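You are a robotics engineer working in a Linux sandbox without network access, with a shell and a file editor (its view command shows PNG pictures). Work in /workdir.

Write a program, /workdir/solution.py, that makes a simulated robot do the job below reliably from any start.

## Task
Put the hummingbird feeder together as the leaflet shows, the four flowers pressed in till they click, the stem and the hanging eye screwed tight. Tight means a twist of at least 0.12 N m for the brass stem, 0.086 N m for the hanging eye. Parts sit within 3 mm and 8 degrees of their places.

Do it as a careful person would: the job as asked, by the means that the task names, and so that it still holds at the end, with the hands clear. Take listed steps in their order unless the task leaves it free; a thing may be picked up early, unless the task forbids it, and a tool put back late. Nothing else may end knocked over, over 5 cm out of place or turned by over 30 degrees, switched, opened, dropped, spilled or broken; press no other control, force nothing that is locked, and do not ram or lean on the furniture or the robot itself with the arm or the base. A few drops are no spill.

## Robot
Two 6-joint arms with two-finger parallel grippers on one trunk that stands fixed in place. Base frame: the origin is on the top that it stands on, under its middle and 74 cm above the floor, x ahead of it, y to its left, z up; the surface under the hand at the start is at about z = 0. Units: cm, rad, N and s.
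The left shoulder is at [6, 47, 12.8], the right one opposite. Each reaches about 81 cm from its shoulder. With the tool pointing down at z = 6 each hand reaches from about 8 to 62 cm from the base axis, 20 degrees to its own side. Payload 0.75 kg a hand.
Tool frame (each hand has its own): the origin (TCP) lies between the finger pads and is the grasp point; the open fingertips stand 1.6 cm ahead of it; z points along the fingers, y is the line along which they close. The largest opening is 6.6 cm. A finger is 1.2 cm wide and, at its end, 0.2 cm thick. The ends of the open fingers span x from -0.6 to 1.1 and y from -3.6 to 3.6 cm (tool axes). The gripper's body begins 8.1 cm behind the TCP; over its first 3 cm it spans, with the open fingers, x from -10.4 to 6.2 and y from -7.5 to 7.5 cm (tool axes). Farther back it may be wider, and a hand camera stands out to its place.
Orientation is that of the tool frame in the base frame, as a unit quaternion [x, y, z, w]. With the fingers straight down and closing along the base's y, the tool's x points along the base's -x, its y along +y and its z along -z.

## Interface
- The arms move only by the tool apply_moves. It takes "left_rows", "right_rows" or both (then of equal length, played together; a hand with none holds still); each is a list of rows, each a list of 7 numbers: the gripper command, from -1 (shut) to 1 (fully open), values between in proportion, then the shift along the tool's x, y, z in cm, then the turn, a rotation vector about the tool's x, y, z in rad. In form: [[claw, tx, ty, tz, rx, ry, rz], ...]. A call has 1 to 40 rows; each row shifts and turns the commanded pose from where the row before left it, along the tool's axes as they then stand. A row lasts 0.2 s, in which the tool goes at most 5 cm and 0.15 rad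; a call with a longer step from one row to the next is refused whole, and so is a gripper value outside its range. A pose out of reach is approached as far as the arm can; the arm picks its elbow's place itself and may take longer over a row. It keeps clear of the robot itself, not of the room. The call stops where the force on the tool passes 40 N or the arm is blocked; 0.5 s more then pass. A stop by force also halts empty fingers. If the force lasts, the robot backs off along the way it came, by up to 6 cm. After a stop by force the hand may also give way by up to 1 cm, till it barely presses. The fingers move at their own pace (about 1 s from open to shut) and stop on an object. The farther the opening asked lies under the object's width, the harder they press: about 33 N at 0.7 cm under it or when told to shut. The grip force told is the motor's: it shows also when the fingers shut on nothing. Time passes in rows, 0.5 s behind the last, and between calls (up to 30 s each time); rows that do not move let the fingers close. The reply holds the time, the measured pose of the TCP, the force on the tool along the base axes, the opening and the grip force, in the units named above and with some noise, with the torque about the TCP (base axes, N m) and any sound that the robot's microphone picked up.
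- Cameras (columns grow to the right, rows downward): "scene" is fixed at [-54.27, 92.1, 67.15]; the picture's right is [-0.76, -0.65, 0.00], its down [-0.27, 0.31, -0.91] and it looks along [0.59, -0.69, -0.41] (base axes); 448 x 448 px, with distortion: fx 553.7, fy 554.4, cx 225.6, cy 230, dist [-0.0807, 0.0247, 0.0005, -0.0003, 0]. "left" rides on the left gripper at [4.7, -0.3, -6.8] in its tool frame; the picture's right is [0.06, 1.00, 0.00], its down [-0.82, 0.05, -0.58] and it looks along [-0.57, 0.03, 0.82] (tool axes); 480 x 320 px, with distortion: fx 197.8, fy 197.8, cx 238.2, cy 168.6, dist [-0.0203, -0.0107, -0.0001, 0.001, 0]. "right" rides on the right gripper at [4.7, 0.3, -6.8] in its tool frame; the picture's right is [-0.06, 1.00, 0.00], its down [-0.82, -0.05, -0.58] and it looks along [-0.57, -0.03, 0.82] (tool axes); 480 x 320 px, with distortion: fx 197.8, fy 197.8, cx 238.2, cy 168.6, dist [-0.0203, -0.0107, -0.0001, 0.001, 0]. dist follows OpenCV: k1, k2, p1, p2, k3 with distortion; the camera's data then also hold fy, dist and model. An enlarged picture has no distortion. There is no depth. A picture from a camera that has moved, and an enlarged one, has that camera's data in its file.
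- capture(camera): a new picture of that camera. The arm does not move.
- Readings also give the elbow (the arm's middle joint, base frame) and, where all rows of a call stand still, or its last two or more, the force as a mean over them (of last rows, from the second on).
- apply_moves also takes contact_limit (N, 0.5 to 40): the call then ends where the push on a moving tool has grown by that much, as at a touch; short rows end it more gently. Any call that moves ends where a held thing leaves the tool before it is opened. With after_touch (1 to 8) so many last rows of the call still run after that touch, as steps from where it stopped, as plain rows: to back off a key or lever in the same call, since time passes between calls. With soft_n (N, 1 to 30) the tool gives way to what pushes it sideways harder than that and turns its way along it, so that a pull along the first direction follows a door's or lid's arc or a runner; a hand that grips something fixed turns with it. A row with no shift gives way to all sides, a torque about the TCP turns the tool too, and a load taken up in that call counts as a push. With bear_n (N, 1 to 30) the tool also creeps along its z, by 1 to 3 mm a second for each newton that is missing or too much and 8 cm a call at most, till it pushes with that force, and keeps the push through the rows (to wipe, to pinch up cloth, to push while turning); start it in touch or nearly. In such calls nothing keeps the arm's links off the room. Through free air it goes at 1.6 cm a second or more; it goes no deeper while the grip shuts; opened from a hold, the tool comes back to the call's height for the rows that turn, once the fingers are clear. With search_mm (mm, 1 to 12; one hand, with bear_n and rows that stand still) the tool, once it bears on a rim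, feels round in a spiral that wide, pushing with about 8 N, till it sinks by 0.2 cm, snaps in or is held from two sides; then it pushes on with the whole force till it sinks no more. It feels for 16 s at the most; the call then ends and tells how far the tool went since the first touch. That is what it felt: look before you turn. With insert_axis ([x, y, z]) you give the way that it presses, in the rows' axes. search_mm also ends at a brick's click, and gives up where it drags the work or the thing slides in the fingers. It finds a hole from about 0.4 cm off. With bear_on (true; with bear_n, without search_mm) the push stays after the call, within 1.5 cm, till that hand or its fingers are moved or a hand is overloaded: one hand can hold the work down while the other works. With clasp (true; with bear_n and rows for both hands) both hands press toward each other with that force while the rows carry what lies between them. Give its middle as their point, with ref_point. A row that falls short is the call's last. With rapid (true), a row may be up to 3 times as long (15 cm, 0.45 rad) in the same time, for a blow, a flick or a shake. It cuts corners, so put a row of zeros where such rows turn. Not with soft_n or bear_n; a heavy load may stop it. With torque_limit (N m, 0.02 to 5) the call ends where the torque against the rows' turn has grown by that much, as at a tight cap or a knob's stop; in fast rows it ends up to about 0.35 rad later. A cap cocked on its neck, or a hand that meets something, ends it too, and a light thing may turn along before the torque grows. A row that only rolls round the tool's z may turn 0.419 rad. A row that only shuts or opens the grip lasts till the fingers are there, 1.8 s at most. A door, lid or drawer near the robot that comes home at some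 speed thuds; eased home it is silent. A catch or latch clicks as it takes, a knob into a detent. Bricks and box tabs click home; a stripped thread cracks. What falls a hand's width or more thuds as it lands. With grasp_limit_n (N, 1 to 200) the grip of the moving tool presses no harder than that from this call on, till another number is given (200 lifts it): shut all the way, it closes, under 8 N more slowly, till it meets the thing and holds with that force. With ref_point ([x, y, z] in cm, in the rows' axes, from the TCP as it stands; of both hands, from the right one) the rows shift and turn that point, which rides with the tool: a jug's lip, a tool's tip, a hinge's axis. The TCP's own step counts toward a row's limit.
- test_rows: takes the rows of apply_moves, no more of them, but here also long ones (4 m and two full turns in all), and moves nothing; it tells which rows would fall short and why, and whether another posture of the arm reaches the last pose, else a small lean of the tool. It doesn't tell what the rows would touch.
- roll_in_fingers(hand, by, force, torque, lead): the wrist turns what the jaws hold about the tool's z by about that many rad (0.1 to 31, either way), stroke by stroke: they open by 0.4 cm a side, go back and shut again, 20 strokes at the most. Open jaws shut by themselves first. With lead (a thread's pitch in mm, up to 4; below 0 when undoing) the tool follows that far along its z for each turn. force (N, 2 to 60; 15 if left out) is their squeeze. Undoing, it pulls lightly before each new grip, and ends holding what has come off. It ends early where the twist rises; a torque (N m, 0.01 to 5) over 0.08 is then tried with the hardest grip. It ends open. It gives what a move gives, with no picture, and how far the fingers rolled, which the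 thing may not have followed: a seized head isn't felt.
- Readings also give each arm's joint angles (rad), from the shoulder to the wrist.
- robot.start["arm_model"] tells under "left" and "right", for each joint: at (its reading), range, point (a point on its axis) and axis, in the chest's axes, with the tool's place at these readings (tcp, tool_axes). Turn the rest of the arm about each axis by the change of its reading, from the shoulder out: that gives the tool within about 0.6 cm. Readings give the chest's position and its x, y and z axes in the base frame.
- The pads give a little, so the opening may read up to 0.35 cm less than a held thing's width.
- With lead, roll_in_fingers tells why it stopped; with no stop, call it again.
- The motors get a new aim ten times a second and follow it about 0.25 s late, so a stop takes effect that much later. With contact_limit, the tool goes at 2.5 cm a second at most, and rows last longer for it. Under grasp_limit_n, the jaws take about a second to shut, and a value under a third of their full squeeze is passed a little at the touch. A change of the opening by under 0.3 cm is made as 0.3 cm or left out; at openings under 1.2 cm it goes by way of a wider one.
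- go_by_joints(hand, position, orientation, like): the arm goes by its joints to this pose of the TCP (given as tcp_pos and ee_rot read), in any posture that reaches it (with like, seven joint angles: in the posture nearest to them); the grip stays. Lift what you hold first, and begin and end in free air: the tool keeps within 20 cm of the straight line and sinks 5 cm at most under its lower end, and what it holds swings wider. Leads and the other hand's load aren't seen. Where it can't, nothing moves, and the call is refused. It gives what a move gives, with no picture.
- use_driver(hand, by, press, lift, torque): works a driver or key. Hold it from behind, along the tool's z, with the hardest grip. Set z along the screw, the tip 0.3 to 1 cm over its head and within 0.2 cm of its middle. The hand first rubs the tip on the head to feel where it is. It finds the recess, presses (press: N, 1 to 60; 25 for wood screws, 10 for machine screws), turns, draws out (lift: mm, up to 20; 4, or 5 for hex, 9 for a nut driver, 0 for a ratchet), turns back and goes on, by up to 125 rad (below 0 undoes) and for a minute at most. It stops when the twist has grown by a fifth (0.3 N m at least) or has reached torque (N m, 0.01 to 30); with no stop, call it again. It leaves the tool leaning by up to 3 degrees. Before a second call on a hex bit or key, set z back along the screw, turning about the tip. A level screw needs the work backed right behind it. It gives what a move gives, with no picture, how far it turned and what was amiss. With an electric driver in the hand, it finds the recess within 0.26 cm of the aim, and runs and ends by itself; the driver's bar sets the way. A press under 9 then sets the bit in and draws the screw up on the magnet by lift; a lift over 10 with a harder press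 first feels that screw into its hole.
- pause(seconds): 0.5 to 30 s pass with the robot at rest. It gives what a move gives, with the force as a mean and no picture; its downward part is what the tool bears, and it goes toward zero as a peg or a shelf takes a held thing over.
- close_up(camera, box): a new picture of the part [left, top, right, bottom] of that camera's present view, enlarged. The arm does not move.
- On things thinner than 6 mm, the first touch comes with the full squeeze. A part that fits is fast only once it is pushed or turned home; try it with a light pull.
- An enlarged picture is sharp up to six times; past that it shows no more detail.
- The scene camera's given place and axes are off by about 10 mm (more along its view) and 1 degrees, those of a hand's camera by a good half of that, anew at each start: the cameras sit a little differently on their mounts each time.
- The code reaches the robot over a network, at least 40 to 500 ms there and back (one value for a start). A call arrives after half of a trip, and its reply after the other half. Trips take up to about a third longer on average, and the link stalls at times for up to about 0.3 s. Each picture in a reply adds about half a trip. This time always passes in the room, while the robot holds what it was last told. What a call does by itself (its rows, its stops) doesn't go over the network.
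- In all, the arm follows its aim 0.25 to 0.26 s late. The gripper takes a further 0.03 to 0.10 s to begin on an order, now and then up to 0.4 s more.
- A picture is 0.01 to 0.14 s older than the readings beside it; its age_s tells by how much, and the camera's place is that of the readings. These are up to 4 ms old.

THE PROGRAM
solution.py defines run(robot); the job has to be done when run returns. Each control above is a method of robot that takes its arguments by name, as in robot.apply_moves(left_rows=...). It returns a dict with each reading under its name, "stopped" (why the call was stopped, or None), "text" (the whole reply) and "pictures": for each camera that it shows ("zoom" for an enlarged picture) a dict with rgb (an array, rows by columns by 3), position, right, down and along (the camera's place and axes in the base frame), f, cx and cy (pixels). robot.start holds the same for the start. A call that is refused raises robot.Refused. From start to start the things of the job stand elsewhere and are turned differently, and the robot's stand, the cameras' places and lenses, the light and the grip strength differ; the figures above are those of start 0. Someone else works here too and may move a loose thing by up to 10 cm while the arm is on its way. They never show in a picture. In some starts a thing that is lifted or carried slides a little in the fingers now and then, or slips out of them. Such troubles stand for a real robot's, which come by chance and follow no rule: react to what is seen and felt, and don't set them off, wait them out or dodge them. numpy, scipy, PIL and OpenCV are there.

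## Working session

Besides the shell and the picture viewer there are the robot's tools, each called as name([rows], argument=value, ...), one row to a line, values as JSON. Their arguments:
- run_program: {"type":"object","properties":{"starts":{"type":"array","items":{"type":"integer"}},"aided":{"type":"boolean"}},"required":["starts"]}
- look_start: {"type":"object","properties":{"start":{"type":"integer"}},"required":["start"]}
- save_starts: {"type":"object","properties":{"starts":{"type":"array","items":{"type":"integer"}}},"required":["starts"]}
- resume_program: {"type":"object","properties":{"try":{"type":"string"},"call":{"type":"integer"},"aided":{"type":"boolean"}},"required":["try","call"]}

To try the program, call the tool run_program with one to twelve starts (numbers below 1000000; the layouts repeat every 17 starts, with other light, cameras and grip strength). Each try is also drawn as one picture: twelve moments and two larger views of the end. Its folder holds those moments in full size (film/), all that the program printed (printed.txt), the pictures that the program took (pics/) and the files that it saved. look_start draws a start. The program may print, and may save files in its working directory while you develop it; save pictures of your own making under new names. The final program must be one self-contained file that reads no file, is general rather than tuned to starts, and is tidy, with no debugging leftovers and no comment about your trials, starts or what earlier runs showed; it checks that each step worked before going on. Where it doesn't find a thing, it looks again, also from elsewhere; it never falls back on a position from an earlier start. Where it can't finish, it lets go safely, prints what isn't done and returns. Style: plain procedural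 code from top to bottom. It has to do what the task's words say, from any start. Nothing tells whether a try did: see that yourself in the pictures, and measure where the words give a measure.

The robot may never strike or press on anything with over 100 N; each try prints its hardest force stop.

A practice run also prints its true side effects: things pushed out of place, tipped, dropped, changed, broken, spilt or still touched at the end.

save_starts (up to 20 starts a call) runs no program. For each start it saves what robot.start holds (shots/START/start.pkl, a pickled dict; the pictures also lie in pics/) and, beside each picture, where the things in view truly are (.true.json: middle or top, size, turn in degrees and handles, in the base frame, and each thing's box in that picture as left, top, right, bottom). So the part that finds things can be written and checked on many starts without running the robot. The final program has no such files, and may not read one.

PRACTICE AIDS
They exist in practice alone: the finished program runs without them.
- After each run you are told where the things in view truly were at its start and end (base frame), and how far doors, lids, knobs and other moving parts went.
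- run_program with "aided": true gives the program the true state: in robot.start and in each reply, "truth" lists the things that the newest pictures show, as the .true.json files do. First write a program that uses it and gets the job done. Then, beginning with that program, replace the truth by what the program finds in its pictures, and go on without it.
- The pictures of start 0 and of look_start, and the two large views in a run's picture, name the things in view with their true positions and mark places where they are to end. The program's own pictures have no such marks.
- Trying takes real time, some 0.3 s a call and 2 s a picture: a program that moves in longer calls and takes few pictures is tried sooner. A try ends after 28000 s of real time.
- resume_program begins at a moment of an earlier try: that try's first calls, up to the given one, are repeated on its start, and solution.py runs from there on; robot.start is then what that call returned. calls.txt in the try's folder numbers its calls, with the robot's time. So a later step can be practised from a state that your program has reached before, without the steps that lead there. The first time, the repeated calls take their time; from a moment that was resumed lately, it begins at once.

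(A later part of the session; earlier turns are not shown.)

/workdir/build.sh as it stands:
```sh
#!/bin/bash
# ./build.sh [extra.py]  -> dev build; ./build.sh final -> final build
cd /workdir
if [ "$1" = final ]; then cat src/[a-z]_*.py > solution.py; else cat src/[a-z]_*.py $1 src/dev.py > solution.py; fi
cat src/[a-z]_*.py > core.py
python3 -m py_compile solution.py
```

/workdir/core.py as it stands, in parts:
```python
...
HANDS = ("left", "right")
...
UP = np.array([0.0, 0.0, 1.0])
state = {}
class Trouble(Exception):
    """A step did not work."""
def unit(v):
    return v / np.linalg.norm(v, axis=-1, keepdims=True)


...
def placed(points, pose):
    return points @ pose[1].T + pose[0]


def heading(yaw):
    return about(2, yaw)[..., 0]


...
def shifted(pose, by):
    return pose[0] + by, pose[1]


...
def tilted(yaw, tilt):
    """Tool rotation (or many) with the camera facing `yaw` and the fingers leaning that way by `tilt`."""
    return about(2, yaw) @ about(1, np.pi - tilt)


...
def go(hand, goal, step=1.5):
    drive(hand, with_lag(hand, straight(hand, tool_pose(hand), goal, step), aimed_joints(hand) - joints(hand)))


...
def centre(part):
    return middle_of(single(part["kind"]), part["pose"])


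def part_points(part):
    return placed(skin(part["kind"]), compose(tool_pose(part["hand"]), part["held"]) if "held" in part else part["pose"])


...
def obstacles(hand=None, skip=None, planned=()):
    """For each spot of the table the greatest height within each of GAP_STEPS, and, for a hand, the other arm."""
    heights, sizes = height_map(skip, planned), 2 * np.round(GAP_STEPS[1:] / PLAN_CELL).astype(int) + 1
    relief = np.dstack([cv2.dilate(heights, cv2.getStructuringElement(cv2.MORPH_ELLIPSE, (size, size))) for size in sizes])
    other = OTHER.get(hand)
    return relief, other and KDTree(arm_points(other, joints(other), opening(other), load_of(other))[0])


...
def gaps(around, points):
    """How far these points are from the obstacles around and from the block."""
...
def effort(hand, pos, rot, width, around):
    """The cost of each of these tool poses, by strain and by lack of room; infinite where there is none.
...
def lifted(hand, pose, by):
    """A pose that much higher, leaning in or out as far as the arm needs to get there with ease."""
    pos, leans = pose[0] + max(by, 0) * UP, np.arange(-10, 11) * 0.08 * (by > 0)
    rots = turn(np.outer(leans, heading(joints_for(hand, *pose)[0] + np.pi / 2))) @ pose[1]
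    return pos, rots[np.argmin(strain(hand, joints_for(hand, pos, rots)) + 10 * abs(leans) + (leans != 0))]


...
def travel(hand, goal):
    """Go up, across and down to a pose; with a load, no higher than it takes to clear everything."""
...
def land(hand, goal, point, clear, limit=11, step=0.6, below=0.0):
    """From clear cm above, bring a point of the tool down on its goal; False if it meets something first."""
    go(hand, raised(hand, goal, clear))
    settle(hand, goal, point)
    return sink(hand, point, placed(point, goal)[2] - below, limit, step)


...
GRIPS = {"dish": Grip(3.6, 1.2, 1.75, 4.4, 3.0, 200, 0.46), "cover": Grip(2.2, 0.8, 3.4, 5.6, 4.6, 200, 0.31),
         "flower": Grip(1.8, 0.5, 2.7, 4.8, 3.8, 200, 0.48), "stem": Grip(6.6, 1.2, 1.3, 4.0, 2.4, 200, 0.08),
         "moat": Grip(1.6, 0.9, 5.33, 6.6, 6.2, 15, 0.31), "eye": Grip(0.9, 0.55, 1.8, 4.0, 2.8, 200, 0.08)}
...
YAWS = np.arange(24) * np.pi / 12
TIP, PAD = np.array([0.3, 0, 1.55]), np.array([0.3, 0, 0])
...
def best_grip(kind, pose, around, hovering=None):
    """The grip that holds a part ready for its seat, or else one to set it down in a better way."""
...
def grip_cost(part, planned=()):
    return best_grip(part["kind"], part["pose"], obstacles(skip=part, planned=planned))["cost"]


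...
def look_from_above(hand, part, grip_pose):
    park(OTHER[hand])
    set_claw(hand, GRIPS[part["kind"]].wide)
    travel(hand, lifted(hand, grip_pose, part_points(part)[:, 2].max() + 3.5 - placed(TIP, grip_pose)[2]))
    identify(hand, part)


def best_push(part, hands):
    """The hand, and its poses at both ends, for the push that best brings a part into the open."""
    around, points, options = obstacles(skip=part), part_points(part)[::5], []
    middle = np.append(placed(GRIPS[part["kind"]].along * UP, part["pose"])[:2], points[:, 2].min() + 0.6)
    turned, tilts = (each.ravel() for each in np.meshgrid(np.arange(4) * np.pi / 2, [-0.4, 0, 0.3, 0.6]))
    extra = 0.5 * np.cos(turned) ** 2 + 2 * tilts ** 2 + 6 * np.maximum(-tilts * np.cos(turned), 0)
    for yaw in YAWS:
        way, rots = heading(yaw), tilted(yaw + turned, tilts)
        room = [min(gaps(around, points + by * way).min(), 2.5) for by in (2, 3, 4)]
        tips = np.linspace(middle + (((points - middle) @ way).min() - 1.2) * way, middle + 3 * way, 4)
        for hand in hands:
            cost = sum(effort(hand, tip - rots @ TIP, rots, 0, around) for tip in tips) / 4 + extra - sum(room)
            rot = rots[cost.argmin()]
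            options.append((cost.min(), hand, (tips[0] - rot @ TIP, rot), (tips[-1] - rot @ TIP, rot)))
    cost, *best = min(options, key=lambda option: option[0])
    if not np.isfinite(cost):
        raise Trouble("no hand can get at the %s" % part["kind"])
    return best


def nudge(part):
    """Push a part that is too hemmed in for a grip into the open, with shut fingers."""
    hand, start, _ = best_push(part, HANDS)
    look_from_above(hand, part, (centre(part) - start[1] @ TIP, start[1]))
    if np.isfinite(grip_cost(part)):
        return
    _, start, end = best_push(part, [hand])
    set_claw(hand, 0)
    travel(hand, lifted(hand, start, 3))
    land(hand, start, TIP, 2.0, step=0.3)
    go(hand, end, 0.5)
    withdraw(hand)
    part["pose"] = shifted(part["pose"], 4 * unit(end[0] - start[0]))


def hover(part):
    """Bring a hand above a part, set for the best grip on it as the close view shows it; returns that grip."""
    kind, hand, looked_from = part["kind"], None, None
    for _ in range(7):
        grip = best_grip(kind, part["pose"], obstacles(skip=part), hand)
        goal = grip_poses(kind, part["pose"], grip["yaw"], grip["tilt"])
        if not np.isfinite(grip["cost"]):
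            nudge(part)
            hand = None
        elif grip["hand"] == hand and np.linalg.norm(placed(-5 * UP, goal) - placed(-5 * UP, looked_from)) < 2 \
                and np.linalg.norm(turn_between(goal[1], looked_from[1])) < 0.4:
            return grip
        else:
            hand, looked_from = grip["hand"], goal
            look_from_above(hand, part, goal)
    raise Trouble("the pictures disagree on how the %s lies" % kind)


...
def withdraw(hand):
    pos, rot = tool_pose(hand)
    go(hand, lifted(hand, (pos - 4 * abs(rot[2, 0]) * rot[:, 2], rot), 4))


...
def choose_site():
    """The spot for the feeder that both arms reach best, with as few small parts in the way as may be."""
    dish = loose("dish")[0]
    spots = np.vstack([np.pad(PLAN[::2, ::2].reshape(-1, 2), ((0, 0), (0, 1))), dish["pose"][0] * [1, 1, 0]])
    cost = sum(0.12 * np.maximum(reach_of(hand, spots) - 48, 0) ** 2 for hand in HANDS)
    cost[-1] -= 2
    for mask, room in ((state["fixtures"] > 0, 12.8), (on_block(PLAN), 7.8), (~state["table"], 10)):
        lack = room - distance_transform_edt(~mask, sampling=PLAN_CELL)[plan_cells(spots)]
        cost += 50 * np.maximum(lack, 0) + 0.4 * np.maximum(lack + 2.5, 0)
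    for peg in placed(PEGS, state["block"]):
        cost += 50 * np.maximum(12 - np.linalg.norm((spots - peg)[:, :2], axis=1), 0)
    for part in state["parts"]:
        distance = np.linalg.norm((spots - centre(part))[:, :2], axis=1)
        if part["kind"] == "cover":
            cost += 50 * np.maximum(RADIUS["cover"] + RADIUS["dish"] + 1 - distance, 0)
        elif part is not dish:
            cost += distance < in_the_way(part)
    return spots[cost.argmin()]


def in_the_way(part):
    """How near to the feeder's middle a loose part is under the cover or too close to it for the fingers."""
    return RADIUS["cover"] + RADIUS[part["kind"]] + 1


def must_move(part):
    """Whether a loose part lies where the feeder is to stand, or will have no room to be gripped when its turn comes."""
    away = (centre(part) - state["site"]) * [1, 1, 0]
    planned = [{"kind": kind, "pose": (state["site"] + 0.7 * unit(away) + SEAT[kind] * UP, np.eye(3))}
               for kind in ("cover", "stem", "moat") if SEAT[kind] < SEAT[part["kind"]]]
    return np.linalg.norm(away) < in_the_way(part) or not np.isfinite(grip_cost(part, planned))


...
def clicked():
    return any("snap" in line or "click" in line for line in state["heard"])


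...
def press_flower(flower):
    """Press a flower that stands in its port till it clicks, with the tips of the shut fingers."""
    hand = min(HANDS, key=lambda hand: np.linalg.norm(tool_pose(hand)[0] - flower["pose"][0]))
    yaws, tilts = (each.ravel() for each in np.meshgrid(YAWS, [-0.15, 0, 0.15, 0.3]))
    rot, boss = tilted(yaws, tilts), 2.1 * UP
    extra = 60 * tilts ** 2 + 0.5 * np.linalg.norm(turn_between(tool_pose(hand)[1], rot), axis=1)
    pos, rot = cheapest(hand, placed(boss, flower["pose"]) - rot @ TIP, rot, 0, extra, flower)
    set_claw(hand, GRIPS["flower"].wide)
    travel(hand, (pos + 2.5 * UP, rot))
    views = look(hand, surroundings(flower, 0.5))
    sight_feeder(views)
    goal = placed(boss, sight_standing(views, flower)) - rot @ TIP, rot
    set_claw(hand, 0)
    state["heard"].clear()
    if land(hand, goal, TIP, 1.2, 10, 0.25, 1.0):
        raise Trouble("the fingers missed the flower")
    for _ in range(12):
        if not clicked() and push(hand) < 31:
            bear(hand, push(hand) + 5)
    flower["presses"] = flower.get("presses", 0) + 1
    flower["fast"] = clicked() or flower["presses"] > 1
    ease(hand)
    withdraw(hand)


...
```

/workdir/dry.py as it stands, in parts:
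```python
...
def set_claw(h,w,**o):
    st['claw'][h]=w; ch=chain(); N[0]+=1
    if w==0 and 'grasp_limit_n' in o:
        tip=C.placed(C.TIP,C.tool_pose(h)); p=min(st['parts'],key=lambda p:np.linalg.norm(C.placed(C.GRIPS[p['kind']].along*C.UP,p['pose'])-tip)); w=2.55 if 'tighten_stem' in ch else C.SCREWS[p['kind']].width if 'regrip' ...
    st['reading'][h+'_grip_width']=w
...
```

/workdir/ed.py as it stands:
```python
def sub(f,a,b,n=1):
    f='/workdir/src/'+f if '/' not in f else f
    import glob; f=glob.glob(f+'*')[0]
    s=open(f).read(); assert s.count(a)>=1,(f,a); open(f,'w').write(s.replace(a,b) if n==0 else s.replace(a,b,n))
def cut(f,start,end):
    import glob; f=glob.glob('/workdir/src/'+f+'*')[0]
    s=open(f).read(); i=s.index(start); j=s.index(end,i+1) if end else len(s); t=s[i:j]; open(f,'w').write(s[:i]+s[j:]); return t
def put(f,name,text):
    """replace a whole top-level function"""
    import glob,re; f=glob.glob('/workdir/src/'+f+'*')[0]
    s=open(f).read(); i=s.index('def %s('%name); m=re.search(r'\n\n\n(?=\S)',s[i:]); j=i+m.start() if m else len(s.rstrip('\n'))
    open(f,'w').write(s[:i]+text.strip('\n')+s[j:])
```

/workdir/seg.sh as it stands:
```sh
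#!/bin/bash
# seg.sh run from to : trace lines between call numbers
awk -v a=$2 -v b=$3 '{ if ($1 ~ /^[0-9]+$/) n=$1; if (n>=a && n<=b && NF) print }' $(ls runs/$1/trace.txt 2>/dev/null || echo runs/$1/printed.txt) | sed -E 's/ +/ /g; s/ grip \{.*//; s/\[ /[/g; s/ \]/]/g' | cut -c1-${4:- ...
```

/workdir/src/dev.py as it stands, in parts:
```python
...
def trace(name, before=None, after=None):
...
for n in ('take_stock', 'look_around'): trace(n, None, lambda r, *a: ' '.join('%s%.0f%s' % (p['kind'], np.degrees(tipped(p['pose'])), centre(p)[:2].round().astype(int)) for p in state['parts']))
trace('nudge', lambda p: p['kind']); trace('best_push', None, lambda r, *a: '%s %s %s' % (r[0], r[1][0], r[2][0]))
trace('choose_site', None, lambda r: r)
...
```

```bash
cd /workdir && cat > e1.py <<'EOF'
from ed import *
put('i','best_push','''
def best_push(part, hands):
    """The push that best brings a part into the open: its cost, the hand, and the hand's poses at both ends."""
    around, points, options = obstacles(skip=part), part_points(part)[::5], []
    middle = np.append(placed(GRIPS[part["kind"]].along * UP, part["pose"])[:2], points[:, 2].min() + 0.6)
    turned, tilts = (each.ravel() for each in np.meshgrid(np.arange(4) * np.pi / 2, [-0.4, 0, 0.3, 0.6]))
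    extra = 0.5 * np.cos(turned) ** 2 + 2 * tilts ** 2 + 6 * np.maximum(-tilts * np.cos(turned), 0)
    for yaw in YAWS:
        way, rots = heading(yaw), tilted(yaw + turned, tilts)
        room = [min(gaps(around, points + by * way).min(), 2.5) for by in (2, 3, 4)]
        tips = np.linspace(middle + (((points - middle) @ way).min() - 1.2) * way, middle + 3 * way, 4)
        for hand in hands:
            cost = sum(effort(hand, tip - rots @ TIP, rots, 0, around) for tip in tips) / 4 + extra - sum(room)
            rot = rots[cost.argmin()]
            options.append((cost.min(), hand, (tips[0] - rot @ TIP, rot), (tips[-1] - rot @ TIP, rot)))
    return min(options, key=lambda option: option[0])


def movable(part):
    return np.isfinite(grip_cost(part)) or np.isfinite(best_push(part, HANDS)[0])
''')
put('i','nudge','''
def nudge(part, in_any_case):
    """Push a part that is too hemmed in for a grip into the open with shut fingers, unless a close look shows room."""
    cost, hand, start, _ = best_push(part, HANDS)
    if np.isfinite(cost):
        look_from_above(hand, part, (centre(part) - start[1] @ TIP, start[1]))
        if np.isfinite(grip_cost(part)) and not in_any_case:
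            return
        cost, _, start, end = best_push(part, [hand])
    if not np.isfinite(cost):
        raise Trouble("no hand can get at the %s" % part["kind"])
    set_claw(hand, 0)
    travel(hand, lifted(hand, start, 3))
    land(hand, start, TIP, 2.0, step=0.3)
    go(hand, end, 0.5)
    withdraw(hand)
    part["pose"] = shifted(part["pose"], 4 * unit(end[0] - start[0]))
''')
sub('i','''    for _ in range(7):
        grip = best_grip(kind, part["pose"], obstacles(skip=part), hand)''','''    for attempt in range(8):
        grip = best_grip(kind, part["pose"], obstacles(skip=part), hand)''')
sub('i','nudge(part)\n            hand = None','nudge(part, attempt > 1)\n            hand = None')
sub('j','if land(hand, goal, TIP, 1.2, 10, 0.25, 1.0):','if land(hand, goal, TIP, 1.2, 10, 0.25, 1.0) and not clicked():')
sub('j','''            cost += distance < in_the_way(part)
''','''            cost += (distance < in_the_way(part)) * (1 if np.isfinite(grip_cost(part)) else 3 if movable(part) else 50)
''')
sub('j','''    return np.linalg.norm(away) < in_the_way(part) or not np.isfinite(grip_cost(part, planned))
''','''    return np.linalg.norm(away) < in_the_way(part) or (not np.isfinite(grip_cost(part, planned)) and movable(part))
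''')
sub('dev',"trace('nudge', lambda p: p['kind']); trace('best_push', None, lambda r, *a: '%s %s %s' % (r[0], r[1][0], r[2][0]))","trace('nudge', lambda p, *a: p['kind']); trace('best_push', None, lambda r, *a: '%.1f %s %s %s' % (r[0], r[1], r[2][0], r[3][0]))")
EOF
python3 e1.py && ./build.sh && cat dry.py | head -90; ./seg.sh 056_start46 240 330 220 | head -40
```

```text
"""dry run with perfect arms and perception: dry.py [layouts]"""
from off import *
import time, copy, traceback
S=pickle.load(open('stock.pkl','rb')); st=C.state; W={}; N=[0,0]; V='-v' in sys.argv
def chain(): return [f.name for f in traceback.extract_stack()[:-2] if f.filename.endswith('core.py')]
def setq(h,q):
    flip=-C.SIDE[h]; st['reading'][h+'_joint angles']=np.insert(q*[flip,1,1,flip,1,flip],2,0); st['reading'][h+'_tcp_pos']=C.forward(h,q)[0]
def play(h,aims,rest=1,**o):
    N[0]+=1; N[1]+=len(aims)+rest; ch=chain()
    if not aims: return
    q=C.joints_for(h,np.array([a[0] for a in aims]),np.array([a[1] for a in aims]))
    if 'roll' in ch: q[:]=C.joints(h); q[:,5]+=np.cumsum([(a[1].T@C.turn_between(a[1],b[1]))[2] for a,b in zip([st['aim'][h]]+aims,aims)])
    key='>'.join(c for c in ch[1:] if c not in('drive','follow','fetch','fit_flower'))
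    over=np.maximum(C.JOINT_LOW-q,q-C.JOINT_HIGH)
    if not over.max()<0.02: W['LIM%d '%np.nanargmax(over.max(0))+key]=over.max()
    if 'fly' not in ch or 'parts' in st:
        tip=C.placed(C.TIP,aims[-1]); tip0=C.placed(C.TIP,C.tool_pose(h)); load=C.load_of(h)
        near=[p for p in st['parts'] if 'held' not in p and p['kind']!='cover' and min(np.linalg.norm(C.part_points(p)-t,axis=1).min() for t in(tip,tip0))<1.6]
        trav='travel' in ch
        allp=st['parts']; st['parts']=[p for p in allp if not any(p is x for x in near) and not(p['kind'] in('stem','moat') and 'seat' in p and('tighten_stem' in ch and not trav))]
        pts,need=C.arm_points(h,q,C.opening(h),load if trav else None); g=np.minimum(C.gaps(C.obstacles(h),pts),pts[...,2]); st['parts']=allp
        m=(g-np.where(need>0.5,0.4,0.1)).min()
        if m<0 and not(ch[-3:-1]==['hold_feeder','land'] or 'sink' in key and g.min()>-.2):
            i=np.unravel_index((g-np.where(need>0.5,0.4,0.1)).argmin(),g.shape); W['GAP '+key]='%.1f at %s pt%d/%d'%(g[i],pts[i].round(0),i[1],len(need))
        if abs(C.forward(h,q)[2][:,1]).max()>52.5: W['ELB '+key]=abs(C.forward(h,q)[2][:,1]).max()
    setq(h,q[-1]); st['aim'][h]=C.read_pose(h)
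def sink(h,point,height,limit,step=0):
    ch=chain(); who=[c for c in ch if c not in('land',)][-1]
    stop={'put_down':1.2,'hold_feeder':1.5,'press_flower':1.0,'fit_cover':0.85,'fit_moat':1.0,'enter':1.05*('fit_screw' in ch)}.get(who,0)
    p=C.landing(h,point,height+stop); setq(h,C.joints_for(h,*p)); st['aim'][h]=C.read_pose(h); N[0]+=5
    return not stop
def settle(h,goal,point,within=0):
    q=C.joints_for(h,*goal); d=C.placed(point,C.tool_pose(h))[2]-C.placed(point,goal)[2]; q[1]-=d/C.reach_of(h,goal[0]); C.drive(h,[q]); N[0]+=3
def set_claw(h,w,**o):
    st['claw'][h]=w; ch=chain(); N[0]+=1
    if w==0 and 'grasp_limit_n' in o:
        tip=C.placed(C.TIP,C.tool_pose(h)); p=min(st['parts'],key=lambda p:np.linalg.norm(C.placed(C.GRIPS[p['kind']].along*C.UP,p['pose'])-tip)); w=2.55 if 'tighten_stem' in ch else C.SCREWS[p['kind']].width if 'regrip' in ch else C.GRIPS[p['kind']].width
    st['reading'][h+'_grip_width']=w
roll0=C.roll
def roll(h,a,point,step=0.4,**o):
    if 'torque_limit' in o:
        p=[p for p in C.fitted() if p['kind'] in C.SCREWS and not p.get('fast')][0]; left=(C.SCREWS[p['kind']].turns-0.2-p.get('turns',0))*2*np.pi
        if left<a: roll0(h,max(left,0.3),point,step); return 'torque'
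    return roll0(h,a,point,step,**o)
def pic(*a): N[0]+=2; return [None]
def held(v,p,*a): return C.compose(C.tool_pose(p['hand']),p['held'])
def let_go0(h,p,f=C.let_go):
    f(h,p)
C.__dict__.update(play=play,sink=sink,settle=settle,set_claw=set_claw,roll=roll,capture=pic,look=pic,identify=pic,with_lag=lambda h,r,l:r,push=lambda h:0,press=lambda *a:0,
  bear=lambda *a:st['heard'].append('snap'),sight_standing=lambda v,p:p['pose'],sight_held=held,sight_across=held,sight_feeder=lambda v,w=0:st['feeder'],look_around=C.survey,calibrate=lambda v:0,in_line=lambda p,h:True,twist=lambda h:0.3 if 'tighten_eye' in chain() else 0.4*(N[0]%11>8))
swing0=C.swing_round
def swing(h,p,y):
    LOG.append('sw%.1f'%(y[0]-C.bearing(st['site']-st['shoulder'][h]))); swing0(h,p,y); return True
C.swing_round=swing
take0=C.take; LOG=[]
def take(p):
    t=np.degrees(C.tipped(p['pose'])); r=take0(p); LOG.append('%s%s%s%s'%(r[0][0].upper(),p['kind'][0],'%.0f'%t if t>10 else '','' if r[1] else '!')); return r
C.take=take
def mod():
    if seed<17: return
    rng=np.random.default_rng(seed); P=st['parts']; small=[p for p in P if p['kind'] in('flower','moat','eye')]
    done=[p for p in P if not any(p is x for x in small)]; dish=lambda Q:[p for p in Q if p['kind']=='dish'][0]['pose'][0]*[1,1,0]
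    edge=C.distance_transform_edt(st['table']&~C.on_block(C.PLAN),sampling=C.PLAN_CELL); size=lambda k:2.2 if k=='eye' else C.RADIUS[k]
    for p in small:
        while True:
            Q=S[int(rng.integers(17))]['parts']; same=[x for x in Q if x['kind']==p['kind']]; src=same[rng.integers(len(same))]
            spot=C.centre(src)*[1,1,0]-dish(Q)+dish(P)+np.append(rng.normal(0,3,2),0)
            if edge[C.plan_cells(spot)]>size(p['kind'])+1 and min(C.reach_of(h,spot) for h in C.HANDS)<56 and spot[0]>-8 and all(np.linalg.norm((C.centre(x)-spot)[:2])>size(x['kind'])+size(p['kind'])+0.8 for x in done): break
        p['pose']=C.resting(p['kind'],spot,C.about(2,rng.uniform(0,6.3))@src['pose'][1],0); done.append(p)
for seed in [int(a) for a in sys.argv[1:] if a.isdigit()] or range(17):
    s=seed%17
    D=pickle.load(open(path(s),'rb')); start={k:copy.deepcopy(v) for k,v in D['start'].items()}; t0=time.time(); W.clear(); LOG.clear(); N[:]=0,0
    for h in C.HANDS: start[h+'_moment']=[0,0,0.25]
    def stock(v):
        st.update(copy.deepcopy({k:v for k,v in S[s].items() if k not in('errors','shoulder')}))
        if 'mod' in globals(): mod()
    C.take_stock=stock; C.state.clear(); f=Fake(start); f.Refused=KeyboardInterrupt
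    sv=C.survey; C.survey=lambda:[(setq(h,C.joints_for(h,*C.park_pose(h))),st['aim'].update({h:C.read_pose(h)})) for h in C.HANDS]
    C.MOST_SETBACKS=3
    print('--',seed,end=' '); C.run(f); C.survey=sv
    print('   site',st['site'][:2],'calls',N,'%.0fs'%(time.time()-t0),' '.join(LOG))
    for k,v in W.items(): print('     ',k,v)
    sys.stdout.flush()
 243 510 sink: True gap 0.03 L tip [27.48 30.03 1.52] push 3.5 w 5.61
 246 513 sight_held: 0.56 cover [28.3 29.42 4.35] t6 | true t6 err [0.3 -0.28 0.05] held [0.29 0.02 2.93] ax [-0.01 -0.]
 246 513 take: L tip [28.27 29.44 4.38] push -2.7 w 3.43 True skew 0.01 foot [0.29 0.02 2.93]
 249 523 enter cover
 251 524 stopped: stopped in row 11 (left hand): the held thing left the tool; the commanded pose is now the
 251 528 PRINT Setback: the left arm was stopped: stopped in row 11 (left hand): the held thing left the tool; the commanded pose is now the measured one
 251 528 free_hands =====
 258 546 look_around =====
 310 667 look_around: cover4[28 20] dish0[20 1] moat1[42 -26] stem0[28 -13] flower0[39 -12] flower0[37 -20] flower62[41 -38] eye87[14 -15] flower52[23 13]
 310 667 set_dish =====
 310 667 choose_site: [19.75 1.23 0.]
 310 667 take flower
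 310 667 nudge flower
 310 667 PRINT Setback: no hand can get at the flower
 310 667 free_hands =====
 312 698 look_around =====
```

```bash
cd /workdir && cat mkres.py xloop.py; sed -n '245,262p' runs/056_start46/calls.txt; export OMP_NUM_THREADS=1 OPENBLAS_NUM_THREADS=1; python3 dry.py 101 182 3 2>&1 | cut -c1-220
```

```text
"""mkres.py run picture_call exp.py : solution.py that restores the program's state and runs experiment(robot)"""
import sys, pickle, base64, zlib, subprocess
run, n, exp = sys.argv[1], int(sys.argv[2]), sys.argv[3]
subprocess.run(['./build.sh'])
D = pickle.load(open('runs/%s/log.pkl' % run, 'rb')); log = D['log']
S = dict(D['fixed']); S.update(log[n - 1][2]['state']); S['errors'] = D['fixed']['errors']
S['reading'] = next(r for _, _, r in log[:n][::-1] if 'left_joint angles' in r)
blob = base64.b85encode(zlib.compress(pickle.dumps((S, D['start'])))).decode()
open('solution.py', 'a').write('''
import base64, zlib
SAVED, START = pickle.loads(zlib.decompress(base64.b85decode(%r)))
def main_run(robot):
    robot.r.start.update({k: v for k, v in START.items() if k not in robot.r.start}); robot.start = START
    begin(robot); state.update(SAVED)
    experiment(robot)
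''' % blob + open(exp).read())
print(len(blob))

def experiment(robot):
    in_order = False; state['setbacks'] = 0
    while undone() and state["setbacks"] < 4:
        try:
            if not in_order:
                free_hands()
                look_around()
            in_order = True
            STEPS[undone()[0]]()
        except (Trouble, robot.Refused) as trouble:
            print("Setback:", trouble)
            state["setbacks"] += 1
            in_order = False
            if 'is to be seen' in str(trouble): break
    free_hands()
245 512.8 s apply_moves
246 512.9 s capture
247 514.8 s apply_moves
248 520.8 s apply_moves
249 522.6 s apply_moves
250 524.4 s apply_moves
251 527.6 s apply_moves
252 529.0 s apply_moves
253 530.6 s apply_moves
254 536.5 s apply_moves
255 538.1 s apply_moves
256 539.4 s apply_moves
257 545.0 s apply_moves
258 545.8 s apply_moves
259 547.2 s apply_moves
260 548.6 s apply_moves
261 553.5 s apply_moves
262 553.6 s capture
-- 101 Traceback (most recent call last):
  File "/workdir/dry.py", line 80, in <module>
    print('--',seed,end=' '); C.run(f); C.survey=sv
                              ~~~~~^^^
  File "/workdir/core.py", line 2067, in run
    STEPS[undone()[0]]()
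    ~~~~~~~~~~~~~~~~~~^^
  File "/workdir/core.py", line 1736, in set_dish
    state["site"] = site = choose_site()
                           ~~~~~~~~~~~^^
  File "/workdir/core.py", line 1715, in choose_site
    cost += (distance < in_the_way(part)) * (1 if np.isfinite(grip_cost(part)) else 3 if movable(part) else 50)
                                                              ~~~~~~~~~^^^^^^
  File "/workdir/core.py", line 1285, in grip_cost
    return best_grip(part["kind"], part["pose"], obstacles(skip=part, planned=planned))["cost"]
           ~~~~~~~~~^^^^^^^^^^^^^^^^^^^^^^^^^^^^^^^^^^^^^^^^^^^^^^^^^^^^^^^^^^^^^^^^^^^
  File "/workdir/core.py", line 1271, in best_grip
    ready = (abs(skew) <= GRIPS[kind].skew) & (reach_of(hand, state["site"]) < WORK_REACH)
                                                              ~~~~~^^^^^^^^
KeyError: 'site'
```

```bash
cd /workdir && cat > e1.py <<'EOF'
from ed import *
sub('j','''    state["site"] = site = choose_site()
''','''    state["site"] = dish["pose"][0] * [1, 1, 0]
    state["site"] = site = choose_site()
''')
EOF
python3 e1.py; ./build.sh; for d in runs/035_* runs/046_* runs/054_* runs/055_* runs/056_*; do awk -v d=$(basename $d) '/ take [a-z]+$/{k=$NF; ph="take"} / enter [a-z]+$/{ph="enter"} / put_down [a-z]+$/{ph="put"} / aim:/{ph="aimed"} /screw_down/{ph="screw"} /stopped: .*held thing left/{printf "%s %s %s %s LEFT\n", d,$1,k,ph} /PRINT (The .* slipped|While lifting)/{printf "%s %s %s %s %s\n", d,$1,k,ph,substr($0,index($0,"PRINT")+6,50)}' $d/trace.txt; done
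```

```text
035_start14 165 dish take While lifting: the dish is not to be seen in the f
046_start5 68 dish take LEFT
046_start5 68 dish take LEFT
046_start5 68 dish take While lifting: the left arm was stopped: stopped i
054_start23 721 stem screw LEFT
054_start23 721 stem screw LEFT
054_start23 964 eye take LEFT
054_start23 964 eye take LEFT
054_start23 964 eye take While lifting: the right arm was stopped: stopped 
054_start25 69 cover take LEFT
054_start25 69 cover take LEFT
054_start25 69 cover take While lifting: the left arm was stopped: stopped i
055_start33 68 dish take While lifting: the dish is not to be seen in the f
055_start33 104 dish take While lifting: the dish is not to be seen in the f
056_start30 172 flower aimed LEFT
056_start30 172 flower aimed LEFT
056_start40 70 dish take LEFT
056_start40 70 dish take LEFT
056_start40 70 dish take While lifting: the left arm was stopped: stopped i
056_start46 251 cover enter LEFT
056_start46 251 cover enter LEFT
056_start48 216 cover enter LEFT
056_start48 216 cover enter LEFT
```

```bash
cd /workdir && cat src/g_finding.py
```

```text
# ---------------------------------------------------------------- finding things

PLAN_CELL = 0.25
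PLAN = np.stack(np.meshgrid(np.arange(-20, 66, PLAN_CELL), np.arange(-62, 62, PLAN_CELL), indexing="ij"), axis=-1)
BLOCK = np.array([5.0, 10.5, 1.6])  # half width, half length, height
SOCKETS = np.array([[-2.6, y] for y in (-7.5, -2.5, 2.5, 7.5)])
# How far each part's axis may be tipped when it lies at rest.
PROPPED = 1.5
REST_TILTS = {"dish": [0], "cover": [0], "flower": [0, np.pi, 0.92, PROPPED, 2.0], "stem": [0, 1.66], "moat": [0, np.pi, 1.47],
              "eye": [0, 1.81, PROPPED]}
LIKELY, CERTAIN = 0.75, 1.2  # scores of recognise
NEEDED = {"cover": 1, "dish": 1, "moat": 1, "stem": 1, "flower": 4, "eye": 1}


def plan_cells(points):
    cells = np.round((points[..., :2] - PLAN[0, 0]) / PLAN_CELL).astype(int)
    return tuple(np.moveaxis(np.clip(cells, 0, np.subtract(PLAN.shape[:2], 1)), -1, 0))


def blurred(image, width):
    return cv2.GaussianBlur(np.float32(image), (0, 0), width / PLAN_CELL)


def plan_view(views, floors=0.0):
    """The tints of the table from straight above, as the median of the views; those of wood where none sees it."""
    points = np.dstack([PLAN, np.full(PLAN.shape[:2], 1.2) + floors]).reshape(-1, 3)
    layers = []
    for view in views:
        pixels = project(view, points)
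        seen = in_sight(view, points, pixels) & (unit(points - camera(view)[0])[:, 2] < -0.45)
        layer = cv2.remap(np.float32(np.dstack(against_wood(view))), np.float32(pixels.reshape(PLAN.shape)), None, cv2.INTER_LINEAR)
        layers.append(np.where(seen.reshape(*PLAN.shape[:2], 1), layer, np.inf))
    count = np.isfinite(layers).sum(axis=0)
    middle = np.take_along_axis(np.sort(layers, axis=0), np.array([np.maximum(count - 1, 0) // 2, count // 2]), axis=0)
    return np.moveaxis(np.where(count > 0, middle.mean(axis=0), 0), -1, 0), count[..., 0]


def shade(plan):
    """How much darker than their surroundings the spots of the plan are."""
    return cv2.medianBlur(np.uint8(np.clip(plan[2] * 50 + 180, 0, 255)), 25) / 50 - 3.6 - plan[2]


def filled_hull(mask):
    """The convex hull of a mask's largest patch."""
    borders = cv2.findContours(np.uint8(mask), cv2.RETR_EXTERNAL, cv2.CHAIN_APPROX_SIMPLE)[0]
    hull = np.zeros(mask.shape, np.uint8)
    if borders:
        cv2.fillConvexPoly(hull, cv2.convexHull(max(borders, key=cv2.contourArea)), 1)
    return hull > 0


def grown(mask, by):
    return distance_transform_edt(~mask, sampling=PLAN_CELL) <= by


def find_table(plan, count):
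    """The open table top, and the heights of what stands fixed there: walls, the robot's feet and leaning pole, the leaflet."""
    maps = surfaces(*plan)
    bases = np.min([np.linalg.norm(PLAN - spot[:2], axis=2) for spot in state["shoulder"].values()], axis=0)
    pole = np.linalg.norm(np.maximum(abs(PLAN + [10, 0]) - [10, 0], 0), axis=2)
    feet = np.select([abs(PLAN[..., 1]) > 57, pole < 2.5, pole < 5, bases < 7, bases < 10.5], [90, 21.5 - 3 * PLAN[..., 0], 11, 18, 2.5])
    top = filled_hull(~grown((maps["wood"] < 0) | (count == 0), 0.5))
    rim = grown(~top | (PLAN[..., 0] > PLAN[-2, 0, 0]), 1.5)
    paper = grown(~grown((maps["pale"] < 0) | (plan[2] < -0.6), 0.3), 0.8) & top & (PLAN[..., 0] > 20)
    patches = cv2.connectedComponents(np.uint8(paper))[1]
    leaflet = filled_hull(np.isin(patches, patches[paper & rim]))
    depth = np.cumsum(grown(leaflet, 0.5), axis=0) * PLAN_CELL
    return ~grown(~top | (feet > 0) | (depth > 0), 0.5), np.maximum(np.minimum(2.1 * depth, 28), feet)


def find_block(plan):
    """The pose of the drying block, by its row of sockets and its outline."""
    dark = np.minimum(blurred(shade(plan), 0.25) - blurred(abs(shade(plan)), 1.2), 0.3) * state["table"]
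    edges = np.minimum(np.hypot(*np.gradient(blurred(plan[2], 0.2))), 0.1)
    rim = np.vstack([np.linspace(-BLOCK[:2], BLOCK[:2] * way, 20) for way in ([1, -1], [-1, 1])])
    spots, best = PLAN[dark > 0.05], (-np.inf, None)
    for rot in about(2, np.arange(0, 2 * np.pi, 0.02)):
        middles = spots - rot[:2, :2] @ SOCKETS[1]
        score = dark[plan_cells(middles[:, None] + SOCKETS @ rot[:2, :2].T)].sum(axis=1)
        score += 5 * edges[plan_cells(middles[:, None] + np.vstack([rim, -rim]) @ rot[:2, :2].T)].mean(axis=1)
        if score.max() > best[0]:
            best = score.max(), (np.append(middles[score.argmax()], 0), rot)
    return best[1]


def on_block(points, margin=0.0):
    pos, rot = state["block"]
    return np.all(abs((points[..., :2] - pos[:2]) @ rot[:2, :2]) < BLOCK[:2] + margin, axis=-1)


def likely_spots(plan, kind):
    """Where on the table the plan has this kind of part's colour, the best first."""
    maps = surfaces(*plan)
    match = np.clip(maps[COLOUR[kind]] / 0.1 + 0.5, 0, 1)
    if COLOUR[kind] == "brass":
        match = np.maximum(match, np.clip(shade(plan) / 0.4 - 0.4, 0, 1)) * (np.maximum(maps["green"], maps["red"]) < 0)
    match = blurred(match * state["table"], 0.55 * RADIUS[kind])
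    size = 2 * int(RADIUS[kind] / PLAN_CELL) + 1
    peaks = (match == cv2.dilate(match, np.ones((size, size)))) & (match > 0.2)
    return [np.append(spot, 0) for spot in PLAN[peaks][np.argsort(-match[peaks])]]


def resting(kind, spot, rot, floor):
    """The pose of a part turned by rot that lies on a floor with its middle over spot."""
    middle = rot @ UP * LENGTH[kind] / 2
    return np.append(spot[:2] - middle[:2], floor - (skin(kind) @ rot[2]).min()), rot


def floor_map(spots=PLAN, margin=0.0):
    """The height of what a part on each spot lies on: the table, the block or the cover's plate."""
    floors = BLOCK[2] * on_block(spots, margin)
    for part in state["parts"]:
        if part["kind"] == "cover" and "held" not in part:
            distance = np.linalg.norm(spots[..., :2] - part["pose"][0][:2], axis=-1)
            floors = np.where((distance > 1.5) & (distance < 8 + margin), part["pose"][0][2] + PORTS[0, 2], floors)
    return floors


def floors_at(spot):
    """The heights of what a part near this spot may lie on."""
    return sorted({float(floor_map(spot, margin)) for margin in (-1.5, 1.0)})


def recognise(kind, spot, views, within):
    """Score and pose of the way of lying near a spot that explains the pictures best."""
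    found = []
    for floor in floors_at(spot):
        for tilt in REST_TILTS[kind]:
            level = abs(np.sin(tilt)) < 0.1
            rots = about(2, np.arange(0, 0.1 if level else 2 * np.pi, 0.2)) @ about(0, tilt)
            poses = [resting(kind, spot, rot, floor) for rot in rots]
            if level or kind == "flower" or tilt == PROPPED:
                step = 0.2 if level else 0.42 if kind == "flower" else 0.8
                poses = [each for pose in poses for each in spun(pose, kind, step)]
            give = (0.25, [0.03, 0.03, 0.2]) if level else (0.6, 0.2)
            pose, share = locate(single(kind), poses, views, within, [1, 1, give[0]], give[1])
            match = np.mean([search(single(kind), [pose], view, 0)[0][0] for view in views])
            found.append((share + match - min(3 * (tipped(pose) - tilt) ** 2, 0.15), pose))
            if found[-1][0] > CERTAIN and level:
                return found[-1]
    return max(found, key=lambda each: each[0])


def best_views(views, spot, radius, count):
    """The views that show a spot whole and from nearest by."""
    points = circle(radius, 1.5, 12) + spot
    worth = [in_sight(view, points, project(view, points)).mean() ** 4 / np.linalg.norm(spot - camera(view)[0]) for view in views]
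    return [views[i] for i in np.argsort(worth)[::-1][:count]]


def centre(part):
    return middle_of(single(part["kind"]), part["pose"])


def part_points(part):
    return placed(skin(part["kind"]), compose(tool_pose(part["hand"]), part["held"]) if "held" in part else part["pose"])


def surroundings(part, margin):
    return np.vstack([part_points(part)[::5] + way for way in circle(margin, 0, 6)])


def grounded(kind, pose):
    """A pose as it was seen, set down on what the part lies on."""
    lowest = placed(skin(kind), pose)[:, 2].min()
    return shifted(pose, UP * min((floor - lowest for floor in floors_at(middle_of(single(kind), pose))), key=abs))


def unclaimed(spot, parts):
    """Whether none of these parts stands on a spot."""
    return all(np.linalg.norm((centre(part) - spot)[:2]) > min(RADIUS[part["kind"]], 3) + 0.6 for part in parts)


def spot_parts(kind, views, plan):
    """The parts of a kind that the views may show, apart from those noted; less sure where a close look has failed before."""
    found = []
    for spot in [spot for spot in likely_spots(plan, kind) if unclaimed(spot, state["parts"])][:10]:
        score, pose = recognise(kind, spot, best_views(views, spot, RADIUS[kind] + 1, 4), 1.5 + 0.1 * RADIUS[kind])
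        if score > LIKELY - 0.2:
            doubt = 0.2 * sum(not unclaimed(spot, [part]) for part in state["misread"] if part["kind"] == kind)
            found.append({"kind": kind, "pose": grounded(kind, pose), "score": score - doubt})
        if sum(part["score"] > 1.1 for part in found) >= missing(kind):
            break
    return found


def missing(kind):
    return NEEDED[kind] - sum(part["kind"] == kind for part in state["parts"])


def note_parts(views):
    """Note the parts that are missing. From afar flowers and the eye look alike, so the better fit gets a spot."""
    for kinds in (["cover"], ["dish"], ["moat"], ["stem"], ["flower", "eye"]):
        plan = plan_view(views, floor_map())[0]
        found = [part for kind in filter(missing, kinds) for part in spot_parts(kind, views, plan)]
        for part in sorted(found, key=lambda part: -part["score"]):
            if missing(part["kind"]) and unclaimed(centre(part), state["parts"]):
                state["parts"].append(part)


def take_stock(views):
    """Note the table, the block and all parts."""
    plan, count = plan_view(views)
    state["table"], state["fixtures"] = find_table(plan, count)
    state["block"], state["parts"] = find_block(plan), []
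    note_parts(views)
```

```bash
cd /workdir && cat src/d_shapes.py | head -75; grep -n "^def " src/e_fitting.py; sed -n '/^def search/,$p' src/e_fitting.py
```

```text
# ---------------------------------------------------------------- shapes

# Cross sections (radius, height) of the parts, which are round but for the details in part_edges.
SECTIONS = {
    "dish": [[(0, 0.25), (0.9, 0.25), (0.9, 4.4), (0.7, 4.7), (0.3, 4.7), (0.3, 5.9), (0, 5.9)]],
    "cover": [[(0.98, 0.9), (2, 0.9), (2, 0), (7.6, 0), (7.6, 0.9), (7.4, 1.1), (1.72, 1.1), (1.72, 2.7), (0.98, 2.7)],
              [(9.15, 0), (9.55, 0), (9.55, 0.5), (9.15, 0.5)]],
    "flower": [[(0, 0), (0.32, 0), (0.45, 0.88), (0.83, 0.95), (1.17, 1.45), (1.27, 2.15), (1.15, 2.15),
                (0.6, 1.52), (0.5, 2.0), (0.19, 2.1), (0.19, 1.2), (0, 1.2)]],
    "stem": [[(0.3, 0), (1.35, 0), (1.35, 1.4), (0.7, 1.4), (0.7, 8.5), (0.3, 8.5), (0.3, 11.4), (0, 11.4), (0, 1), (0.3, 1)]],
    "moat": [[(0.35, 0), (2.5, 0), (2.7, 2), (2.4, 2), (2.3, 0.3), (0.8, 0.3), (0.8, 2), (0.35, 2)]],
    "eye": [[(0.3, 0), (0.95, 0), (0.95, 1.6), (0, 1.6), (0, 0.9), (0.3, 0.9)]]}
DISH_WALL = [(6.4, 0.25), (6.7, 0), (7.0, 2.7), (6.8, 2.7)]  # clear, so it hides nothing
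PETALS = (1.45, 0.174, 2.2)  # mean radius, its swing and the height of the flower's rim
RING = (1.17, 0.23, 2.9)  # the eye's ring: radius, the wire's radius and the height of its middle
PORT_RADIUS, PORTS = 0.5, 4.7 * about(2, np.arange(4) * np.pi / 2)[:, :, 0] + 1.1 * UP
LENGTH = {"dish": 5.9, "cover": 2.7, "flower": 2.2, "stem": 11.4, "moat": 2.0, "eye": 4.3}
RADIUS = {"dish": 7.0, "cover": 9.6, "flower": 1.5, "stem": 1.35, "moat": 2.7, "eye": 1.4}
COLOUR = {"dish": "pale", "cover": "red", "flower": "yellow", "stem": "brass", "moat": "green", "eye": "brass"}
SYMMETRY = {"cover": 4, "flower": 5, "eye": 2}
CELL = 0.05


def circle(radius, height, count=None):
    angle = np.linspace(0, 2 * np.pi, count or int(14 + 22 * np.sqrt(radius)), endpoint=False)
    return np.column_stack([radius * np.cos(angle), radius * np.sin(angle), np.full_like(angle, height)])


def crease(points):
    """Edge rows (point, direction, radius, slope, side) of a sharp closed edge."""
    along = unit(np.roll(points, -1, axis=0) - np.roll(points, 1, axis=0))
    return np.column_stack([points, along, np.tile([0, 0, 1], (len(points), 1))])


def flanks(points, along, radius, slope):
    """Edge rows of both outlines of a round surface whose axis runs through these points."""
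    rows = np.column_stack([points, np.broadcast_to(along, points.shape), radius + 0 * points[:, 0], slope + 0 * points[:, 0]])
    return np.vstack([np.column_stack([rows, np.full(len(rows), side)]) for side in (-1, 1)])


def petals():
    points = circle(1, 0, 60)
    return points * (PETALS[0] + PETALS[1] * np.cos(5 * np.arctan2(points[:, 1:2], points[:, :1]))) + PETALS[2] * UP


def ring():
    return circle(RING[0], 0, 40)[:, [0, 2, 1]] + RING[2] * UP


def cover_marks():
    """Edge rows of what shows how the cover is turned: its spokes and its ports."""
    ways = heading(np.pi / 4 + np.arange(4) * np.pi / 2)
    spokes = [flanks(np.outer(np.arange(7.8, 9, 0.1), way) + 0.25 * UP, way, 0.27, 0) for way in ways]
    return np.vstack(spokes + [crease(circle(PORT_RADIUS, 0) + port) for port in PORTS])


def part_edges(kind):
    rows = []
    for section in map(np.array, SECTIONS[kind] + [DISH_WALL] * (kind == "dish")):
        sides = np.roll(section, -1, axis=0) - section
        bends = np.sum(unit(sides) * unit(np.roll(sides, 1, axis=0)), axis=1)
        for (radius, z), (out, up), bend in zip(section, sides, bends):
            if radius > 0 and bend < 0.75 and not (kind == "flower" and z > 2.1):
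                rows.append(crease(circle(radius, z)))
            if radius > 0 and up > 0.25:
                share = np.linspace(0, 1, int(3 + 5 * up ** 0.7))[1:-1]
                rows.append(flanks(np.outer(z + up * share, UP), UP, radius + out * share, -out / up))
    if kind == "cover":
        rows.append(cover_marks())
    if kind == "flower":
        rows.append(crease(petals()))
    if kind == "eye":
        rows.append(flanks(ring(), crease(ring())[:, 3:6], RING[1], 0))
5:def outline(model, pose, view, anywhere=False):
31:def middle_of(model, pose):
35:def nearest_edges(view, pixels, normals, reach):
52:def fit(model, pose, views, shift, twist, axes=np.eye(3)):
78:def clues(view, colour, step):
90:def silhouette(view, points, step):
99:def search(model, poses, view, within, level=UP):
129:def locate(model, poses, views, within, shift, twist, axes=np.eye(3)):
138:def spun(pose, kind, step=None):
def search(model, poses, view, within, level=UP):
    """Slide each pose, by up to within cm across the level, to where it suits the picture best.
    Returns (score, pose), the best first."""
    kind, height = model["stack"][0]
    cam_pos, cam_rot = camera(view)
    per_cm = view["lens"][0, 0] / max((middle_of(model, poses[0]) - cam_pos) @ cam_rot[:, 2], 3)
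    step = max(1.0, per_cm * max(0.07 * np.sqrt(RADIUS[kind]), within / 20))
    field = clues(view, COLOUR[kind], step)
    span = int(within * per_cm / step)
    offsets = np.argwhere(np.hypot(*np.ogrid[-span:span + 1, -span:span + 1]) <= span) - span

    def under(cells):
        x, y = np.moveaxis(np.clip(cells + offsets[:, None] + 1, 0, np.subtract(field.shape[1::-1], 1)), -1, 0)
        return field[y, x]

    found = []
    for pose in poses:
        pixels, flat = outline(model, pose, view, anywhere=True)[2:4]
        some = slice(None, None, len(pixels) // 200 + 1)
        doubled, edges = (flat[some] @ [1, 1j]) ** 2, under(((pixels[some] + 0.5) // step).astype(int))
        score = (edges[..., 0] @ doubled.real + edges[..., 1] @ doubled.imag) / (edges[..., 3].sum(axis=1) + 0.15 * len(doubled) + 1)
        area, halo = (under(cells[::len(cells) // 150 + 1]) for cells in silhouette(view, placed(skin(kind) + height * UP, pose), step))
        for cells, worth in ((area, 0.4 * area[..., 2]), (halo, -0.8 * np.maximum(halo[..., 2], 0))):
            score += worth.sum(axis=1) / (cells[..., 3].sum(axis=1) + 0.15 * cells.shape[1])
        middle = middle_of(model, pose)
        ray = cam_rot @ np.linalg.solve(view["lens"], np.append(project(view, middle) + step * offsets[score.argmax()], 1))
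        found.append((score.max(), shifted(pose, cam_pos + ray * ((middle - cam_pos) @ level) / (ray @ level) - middle)))
    return sorted(found, key=lambda each: -each[0])


def locate(model, poses, views, within, shift, twist, axes=np.eye(3)):
    """The best fit near any of these poses, and the share of its edges that are found."""
    found = search(model, poses, views[0], within, axes[:, 2])
    if within > 1:
        found = search(model, [pose for _, pose in found[:6]], views[0], within / 3, axes[:, 2])
    fits = [fit(model, pose, views, shift, twist, axes) for _, pose in found[:3]]
    return max(fits, key=lambda each: each[1])


def spun(pose, kind, step=None):
    """A pose with all the turns about the part's axis that look different."""
    step = step or 0.25 / RADIUS[kind]
    count = int(np.pi / SYMMETRY[kind] / step) if kind in SYMMETRY else 0
    return [(pose[0], pose[1] @ about(2, step * k)) for k in range(-count, count + 1)]
```

```bash
cd /workdir && ./seg.sh 056_start48 200 300 200 | head -30; ./seg.sh 056_start61 60 200 170 | grep -n -A14 "enter cover"
```

```text
 201 429 sight_standing: 0.64 cover [26.98 34.56 1.43] t1 | true t0 err [0.08 -0.14 0.03]
 208 438 sink: True gap 0.02 L tip [26.99 34.53 1.5] push 2.4 w 5.60
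 211 441 sight_held: 0.57 cover [27.87 34. 4.29] t6 | true t7 err [0.07 -0.2 0.09] held [0.36 -0.05 2.97] ax [-0.02 -0.]
 211 441 take: L tip [27.92 34.04 4.37] push -1.0 w 3.18 True skew 0.02 foot [0.36 -0.05 2.97]
 214 451 enter cover
 216 453 stopped: stopped in row 9 (left hand): the held thing left the tool; the commanded pose is now the 
 216 456 PRINT Setback: the left arm was stopped: stopped in row 9 (left hand): the held thing left the tool; the commanded pose is now the measured one
 216 456 free_hands =====
 224 474 look_around =====
 276 602 look_around: cover1[28 29] dish1[18 3] moat1[41 -13] stem0[25 -11] eye1[40 -30] flower1[3 -24] flower0[35 -24] flower1[6 -17] flower51[4 13]
 276 602 set_dish =====
 276 602 choose_site: [17.83 3.37 0.]
 276 602 fit_cover =====
 276 602 take cover
 280 638 identify: left 1.41 cover [28.17 29.32 1.34] t1 | true t0 err [0.07 -0.18 -0.06]
 282 640 sight_standing: 0.64 cover [28.15 29.31 1.41] t1 | true t0 err [0.05 -0.19 0.01]
 288 647 sink: True gap 0.02 L tip [28.04 29.21 1.49] push 4.0 w 5.60
 291 650 sight_held: 0.54 cover [28.75 28.73 4.1] t6 | true t5 err [0.05 -0.17 -0.] held [0.25 -0.03 2.93] ax [-0.01 -0.02]
 291 650 take: L tip [28.77 28.81 4.13] push -1.0 w 3.42 True skew 0.01 foot [0.25 -0.03 2.93]
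 294 660 enter cover
 298 668 sight_held: 0.55 cover [17.82 3.16 9.12] t2 | true t1 err [0.22 -0.24 0.02] held [0.27 -0.03 2.95] ax [-0. -0.02]
 300 668 sight_across: 0.71 cover [17.94 3.49 9.06] t1 | true t1 err [0.34 0.09 -0.04]
 300 668 sight_feeder: 0.70 dish [17.92 3.45 3.2] t1 | true t0 err [0.22 -0.05 0.2] lean [-0.02 -0.02]
 300 668 aim: move [-0.03 0.06 -3.66] true [0.07 -0.12 -3.7]
33: 185 429 enter cover
34- 189 440 sight_held: 0.55 cover [20.05 -0.23 9.11] t0 | true t1 err [0.25 0.27 0.01] held [0.31 0.01 2.83] ax [-0. 0.01]
35- 191 440 sight_across: 0.76 cover [20. -0.29 9.13] t0 | true t1 err [0.2 0.21 0.13]
36- 191 440 sight_feeder: 0.68 dish [20.06 -0.04 3.16] t1 | true t0 err [0.26 0.26 0.16] lean [0. -0.01]
37- 191 440 aim: move [-0.06 -0.24 -3.78] true [-0. -0.2 -3.8]
```

```bash
cd /workdir && grep -n "floors_at\|floor_map\|REST_TILTS" src/*.py | cut -c1-170; ./seg.sh 056_start61 160 192 150; cat src/a_head.py | head -30
```

```text
src/g_finding.py:11:REST_TILTS = {"dish": [0], "cover": [0], "flower": [0, np.pi, 0.92, PROPPED, 2.0], "stem": [0, 1.66], "moat": [0, np.pi, 1.47],
src/g_finding.py:111:def floor_map(spots=PLAN, margin=0.0):
src/g_finding.py:121:def floors_at(spot):
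src/g_finding.py:123:    return sorted({float(floor_map(spot, margin)) for margin in (-1.5, 1.0)})
src/g_finding.py:129:    for floor in floors_at(spot):
src/g_finding.py:130:        for tilt in REST_TILTS[kind]:
src/g_finding.py:168:    return shifted(pose, UP * min((floor - lowest for floor in floors_at(middle_of(single(kind), pose))), key=abs))
src/g_finding.py:196:        plan = plan_view(views, floor_map())[0]
src/i_handling.py:250:    tilts = [tilt for tilt in REST_TILTS[kind] if 0 < tilt < 3]
 163 384 put_down: dish [20.01 -0.17 2.95] t0 | true t0 err [0.21 0.13 -0.05]
 163 384 fit_cover =====
 163 384 take cover
 168 398 identify: left 1.51 cover [31.58 41.65 1.32] t0 | true t0 err [0.28 0.25 -0.08]
 170 400 sight_standing: 0.66 cover [31.57 41.63 1.32] t0 | true t0 err [0.27 0.23 -0.08]
 179 414 sink: True gap -0.05 L tip [31.59 41.58 1.32] push 0.9 w 5.62
 182 417 sight_held: 0.57 cover [32.57 41.38 4.06] t6 | true t6 err [0.27 0.28 -0.04] held [0.31 0.02 2.82] ax [-0. 0.01]
 182 417 take: L tip [32.57 41.34 3.98] push -2.6 w 3.44 True skew 0.00 foot [0.31 0.02 2.82]
 185 429 enter cover
 189 440 sight_held: 0.55 cover [20.05 -0.23 9.11] t0 | true t1 err [0.25 0.27 0.01] held [0.31 0.01 2.83] ax [-0. 0.01]
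 191 440 sight_across: 0.76 cover [20. -0.29 9.13] t0 | true t1 err [0.2 0.21 0.13]
 191 440 sight_feeder: 0.68 dish [20.06 -0.04 3.16] t1 | true t0 err [0.26 0.26 0.16] lean [0. -0.01]
 191 440 aim: move [-0.06 -0.24 -3.78] true [-0. -0.2 -3.8]
"""Put the hummingbird feeder together: dish, cover, four flowers, stem, moat, eye.

Lengths are in cm. A pose is a pair (position, rotation matrix) in the base frame; a part's
frame has its origin in the middle of its foot and z along its axis.
"""
from collections import namedtuple
from contextlib import suppress
from functools import cache, partial

import cv2
import numpy as np
from scipy.linalg import block_diag
from scipy.ndimage import distance_transform_edt, map_coordinates
from scipy.optimize import least_squares
from scipy.spatial import KDTree
from scipy.spatial.transform import Rotation

HANDS = ("left", "right")
OTHER = {"left": "right", "right": "left"}
SIDE = {"left": 1.0, "right": -1.0}
UP = np.array([0.0, 0.0, 1.0])
state = {}


class Trouble(Exception):
    """A step did not work."""


def unit(v):
    return v / np.linalg.norm(v, axis=-1, keepdims=True)
```

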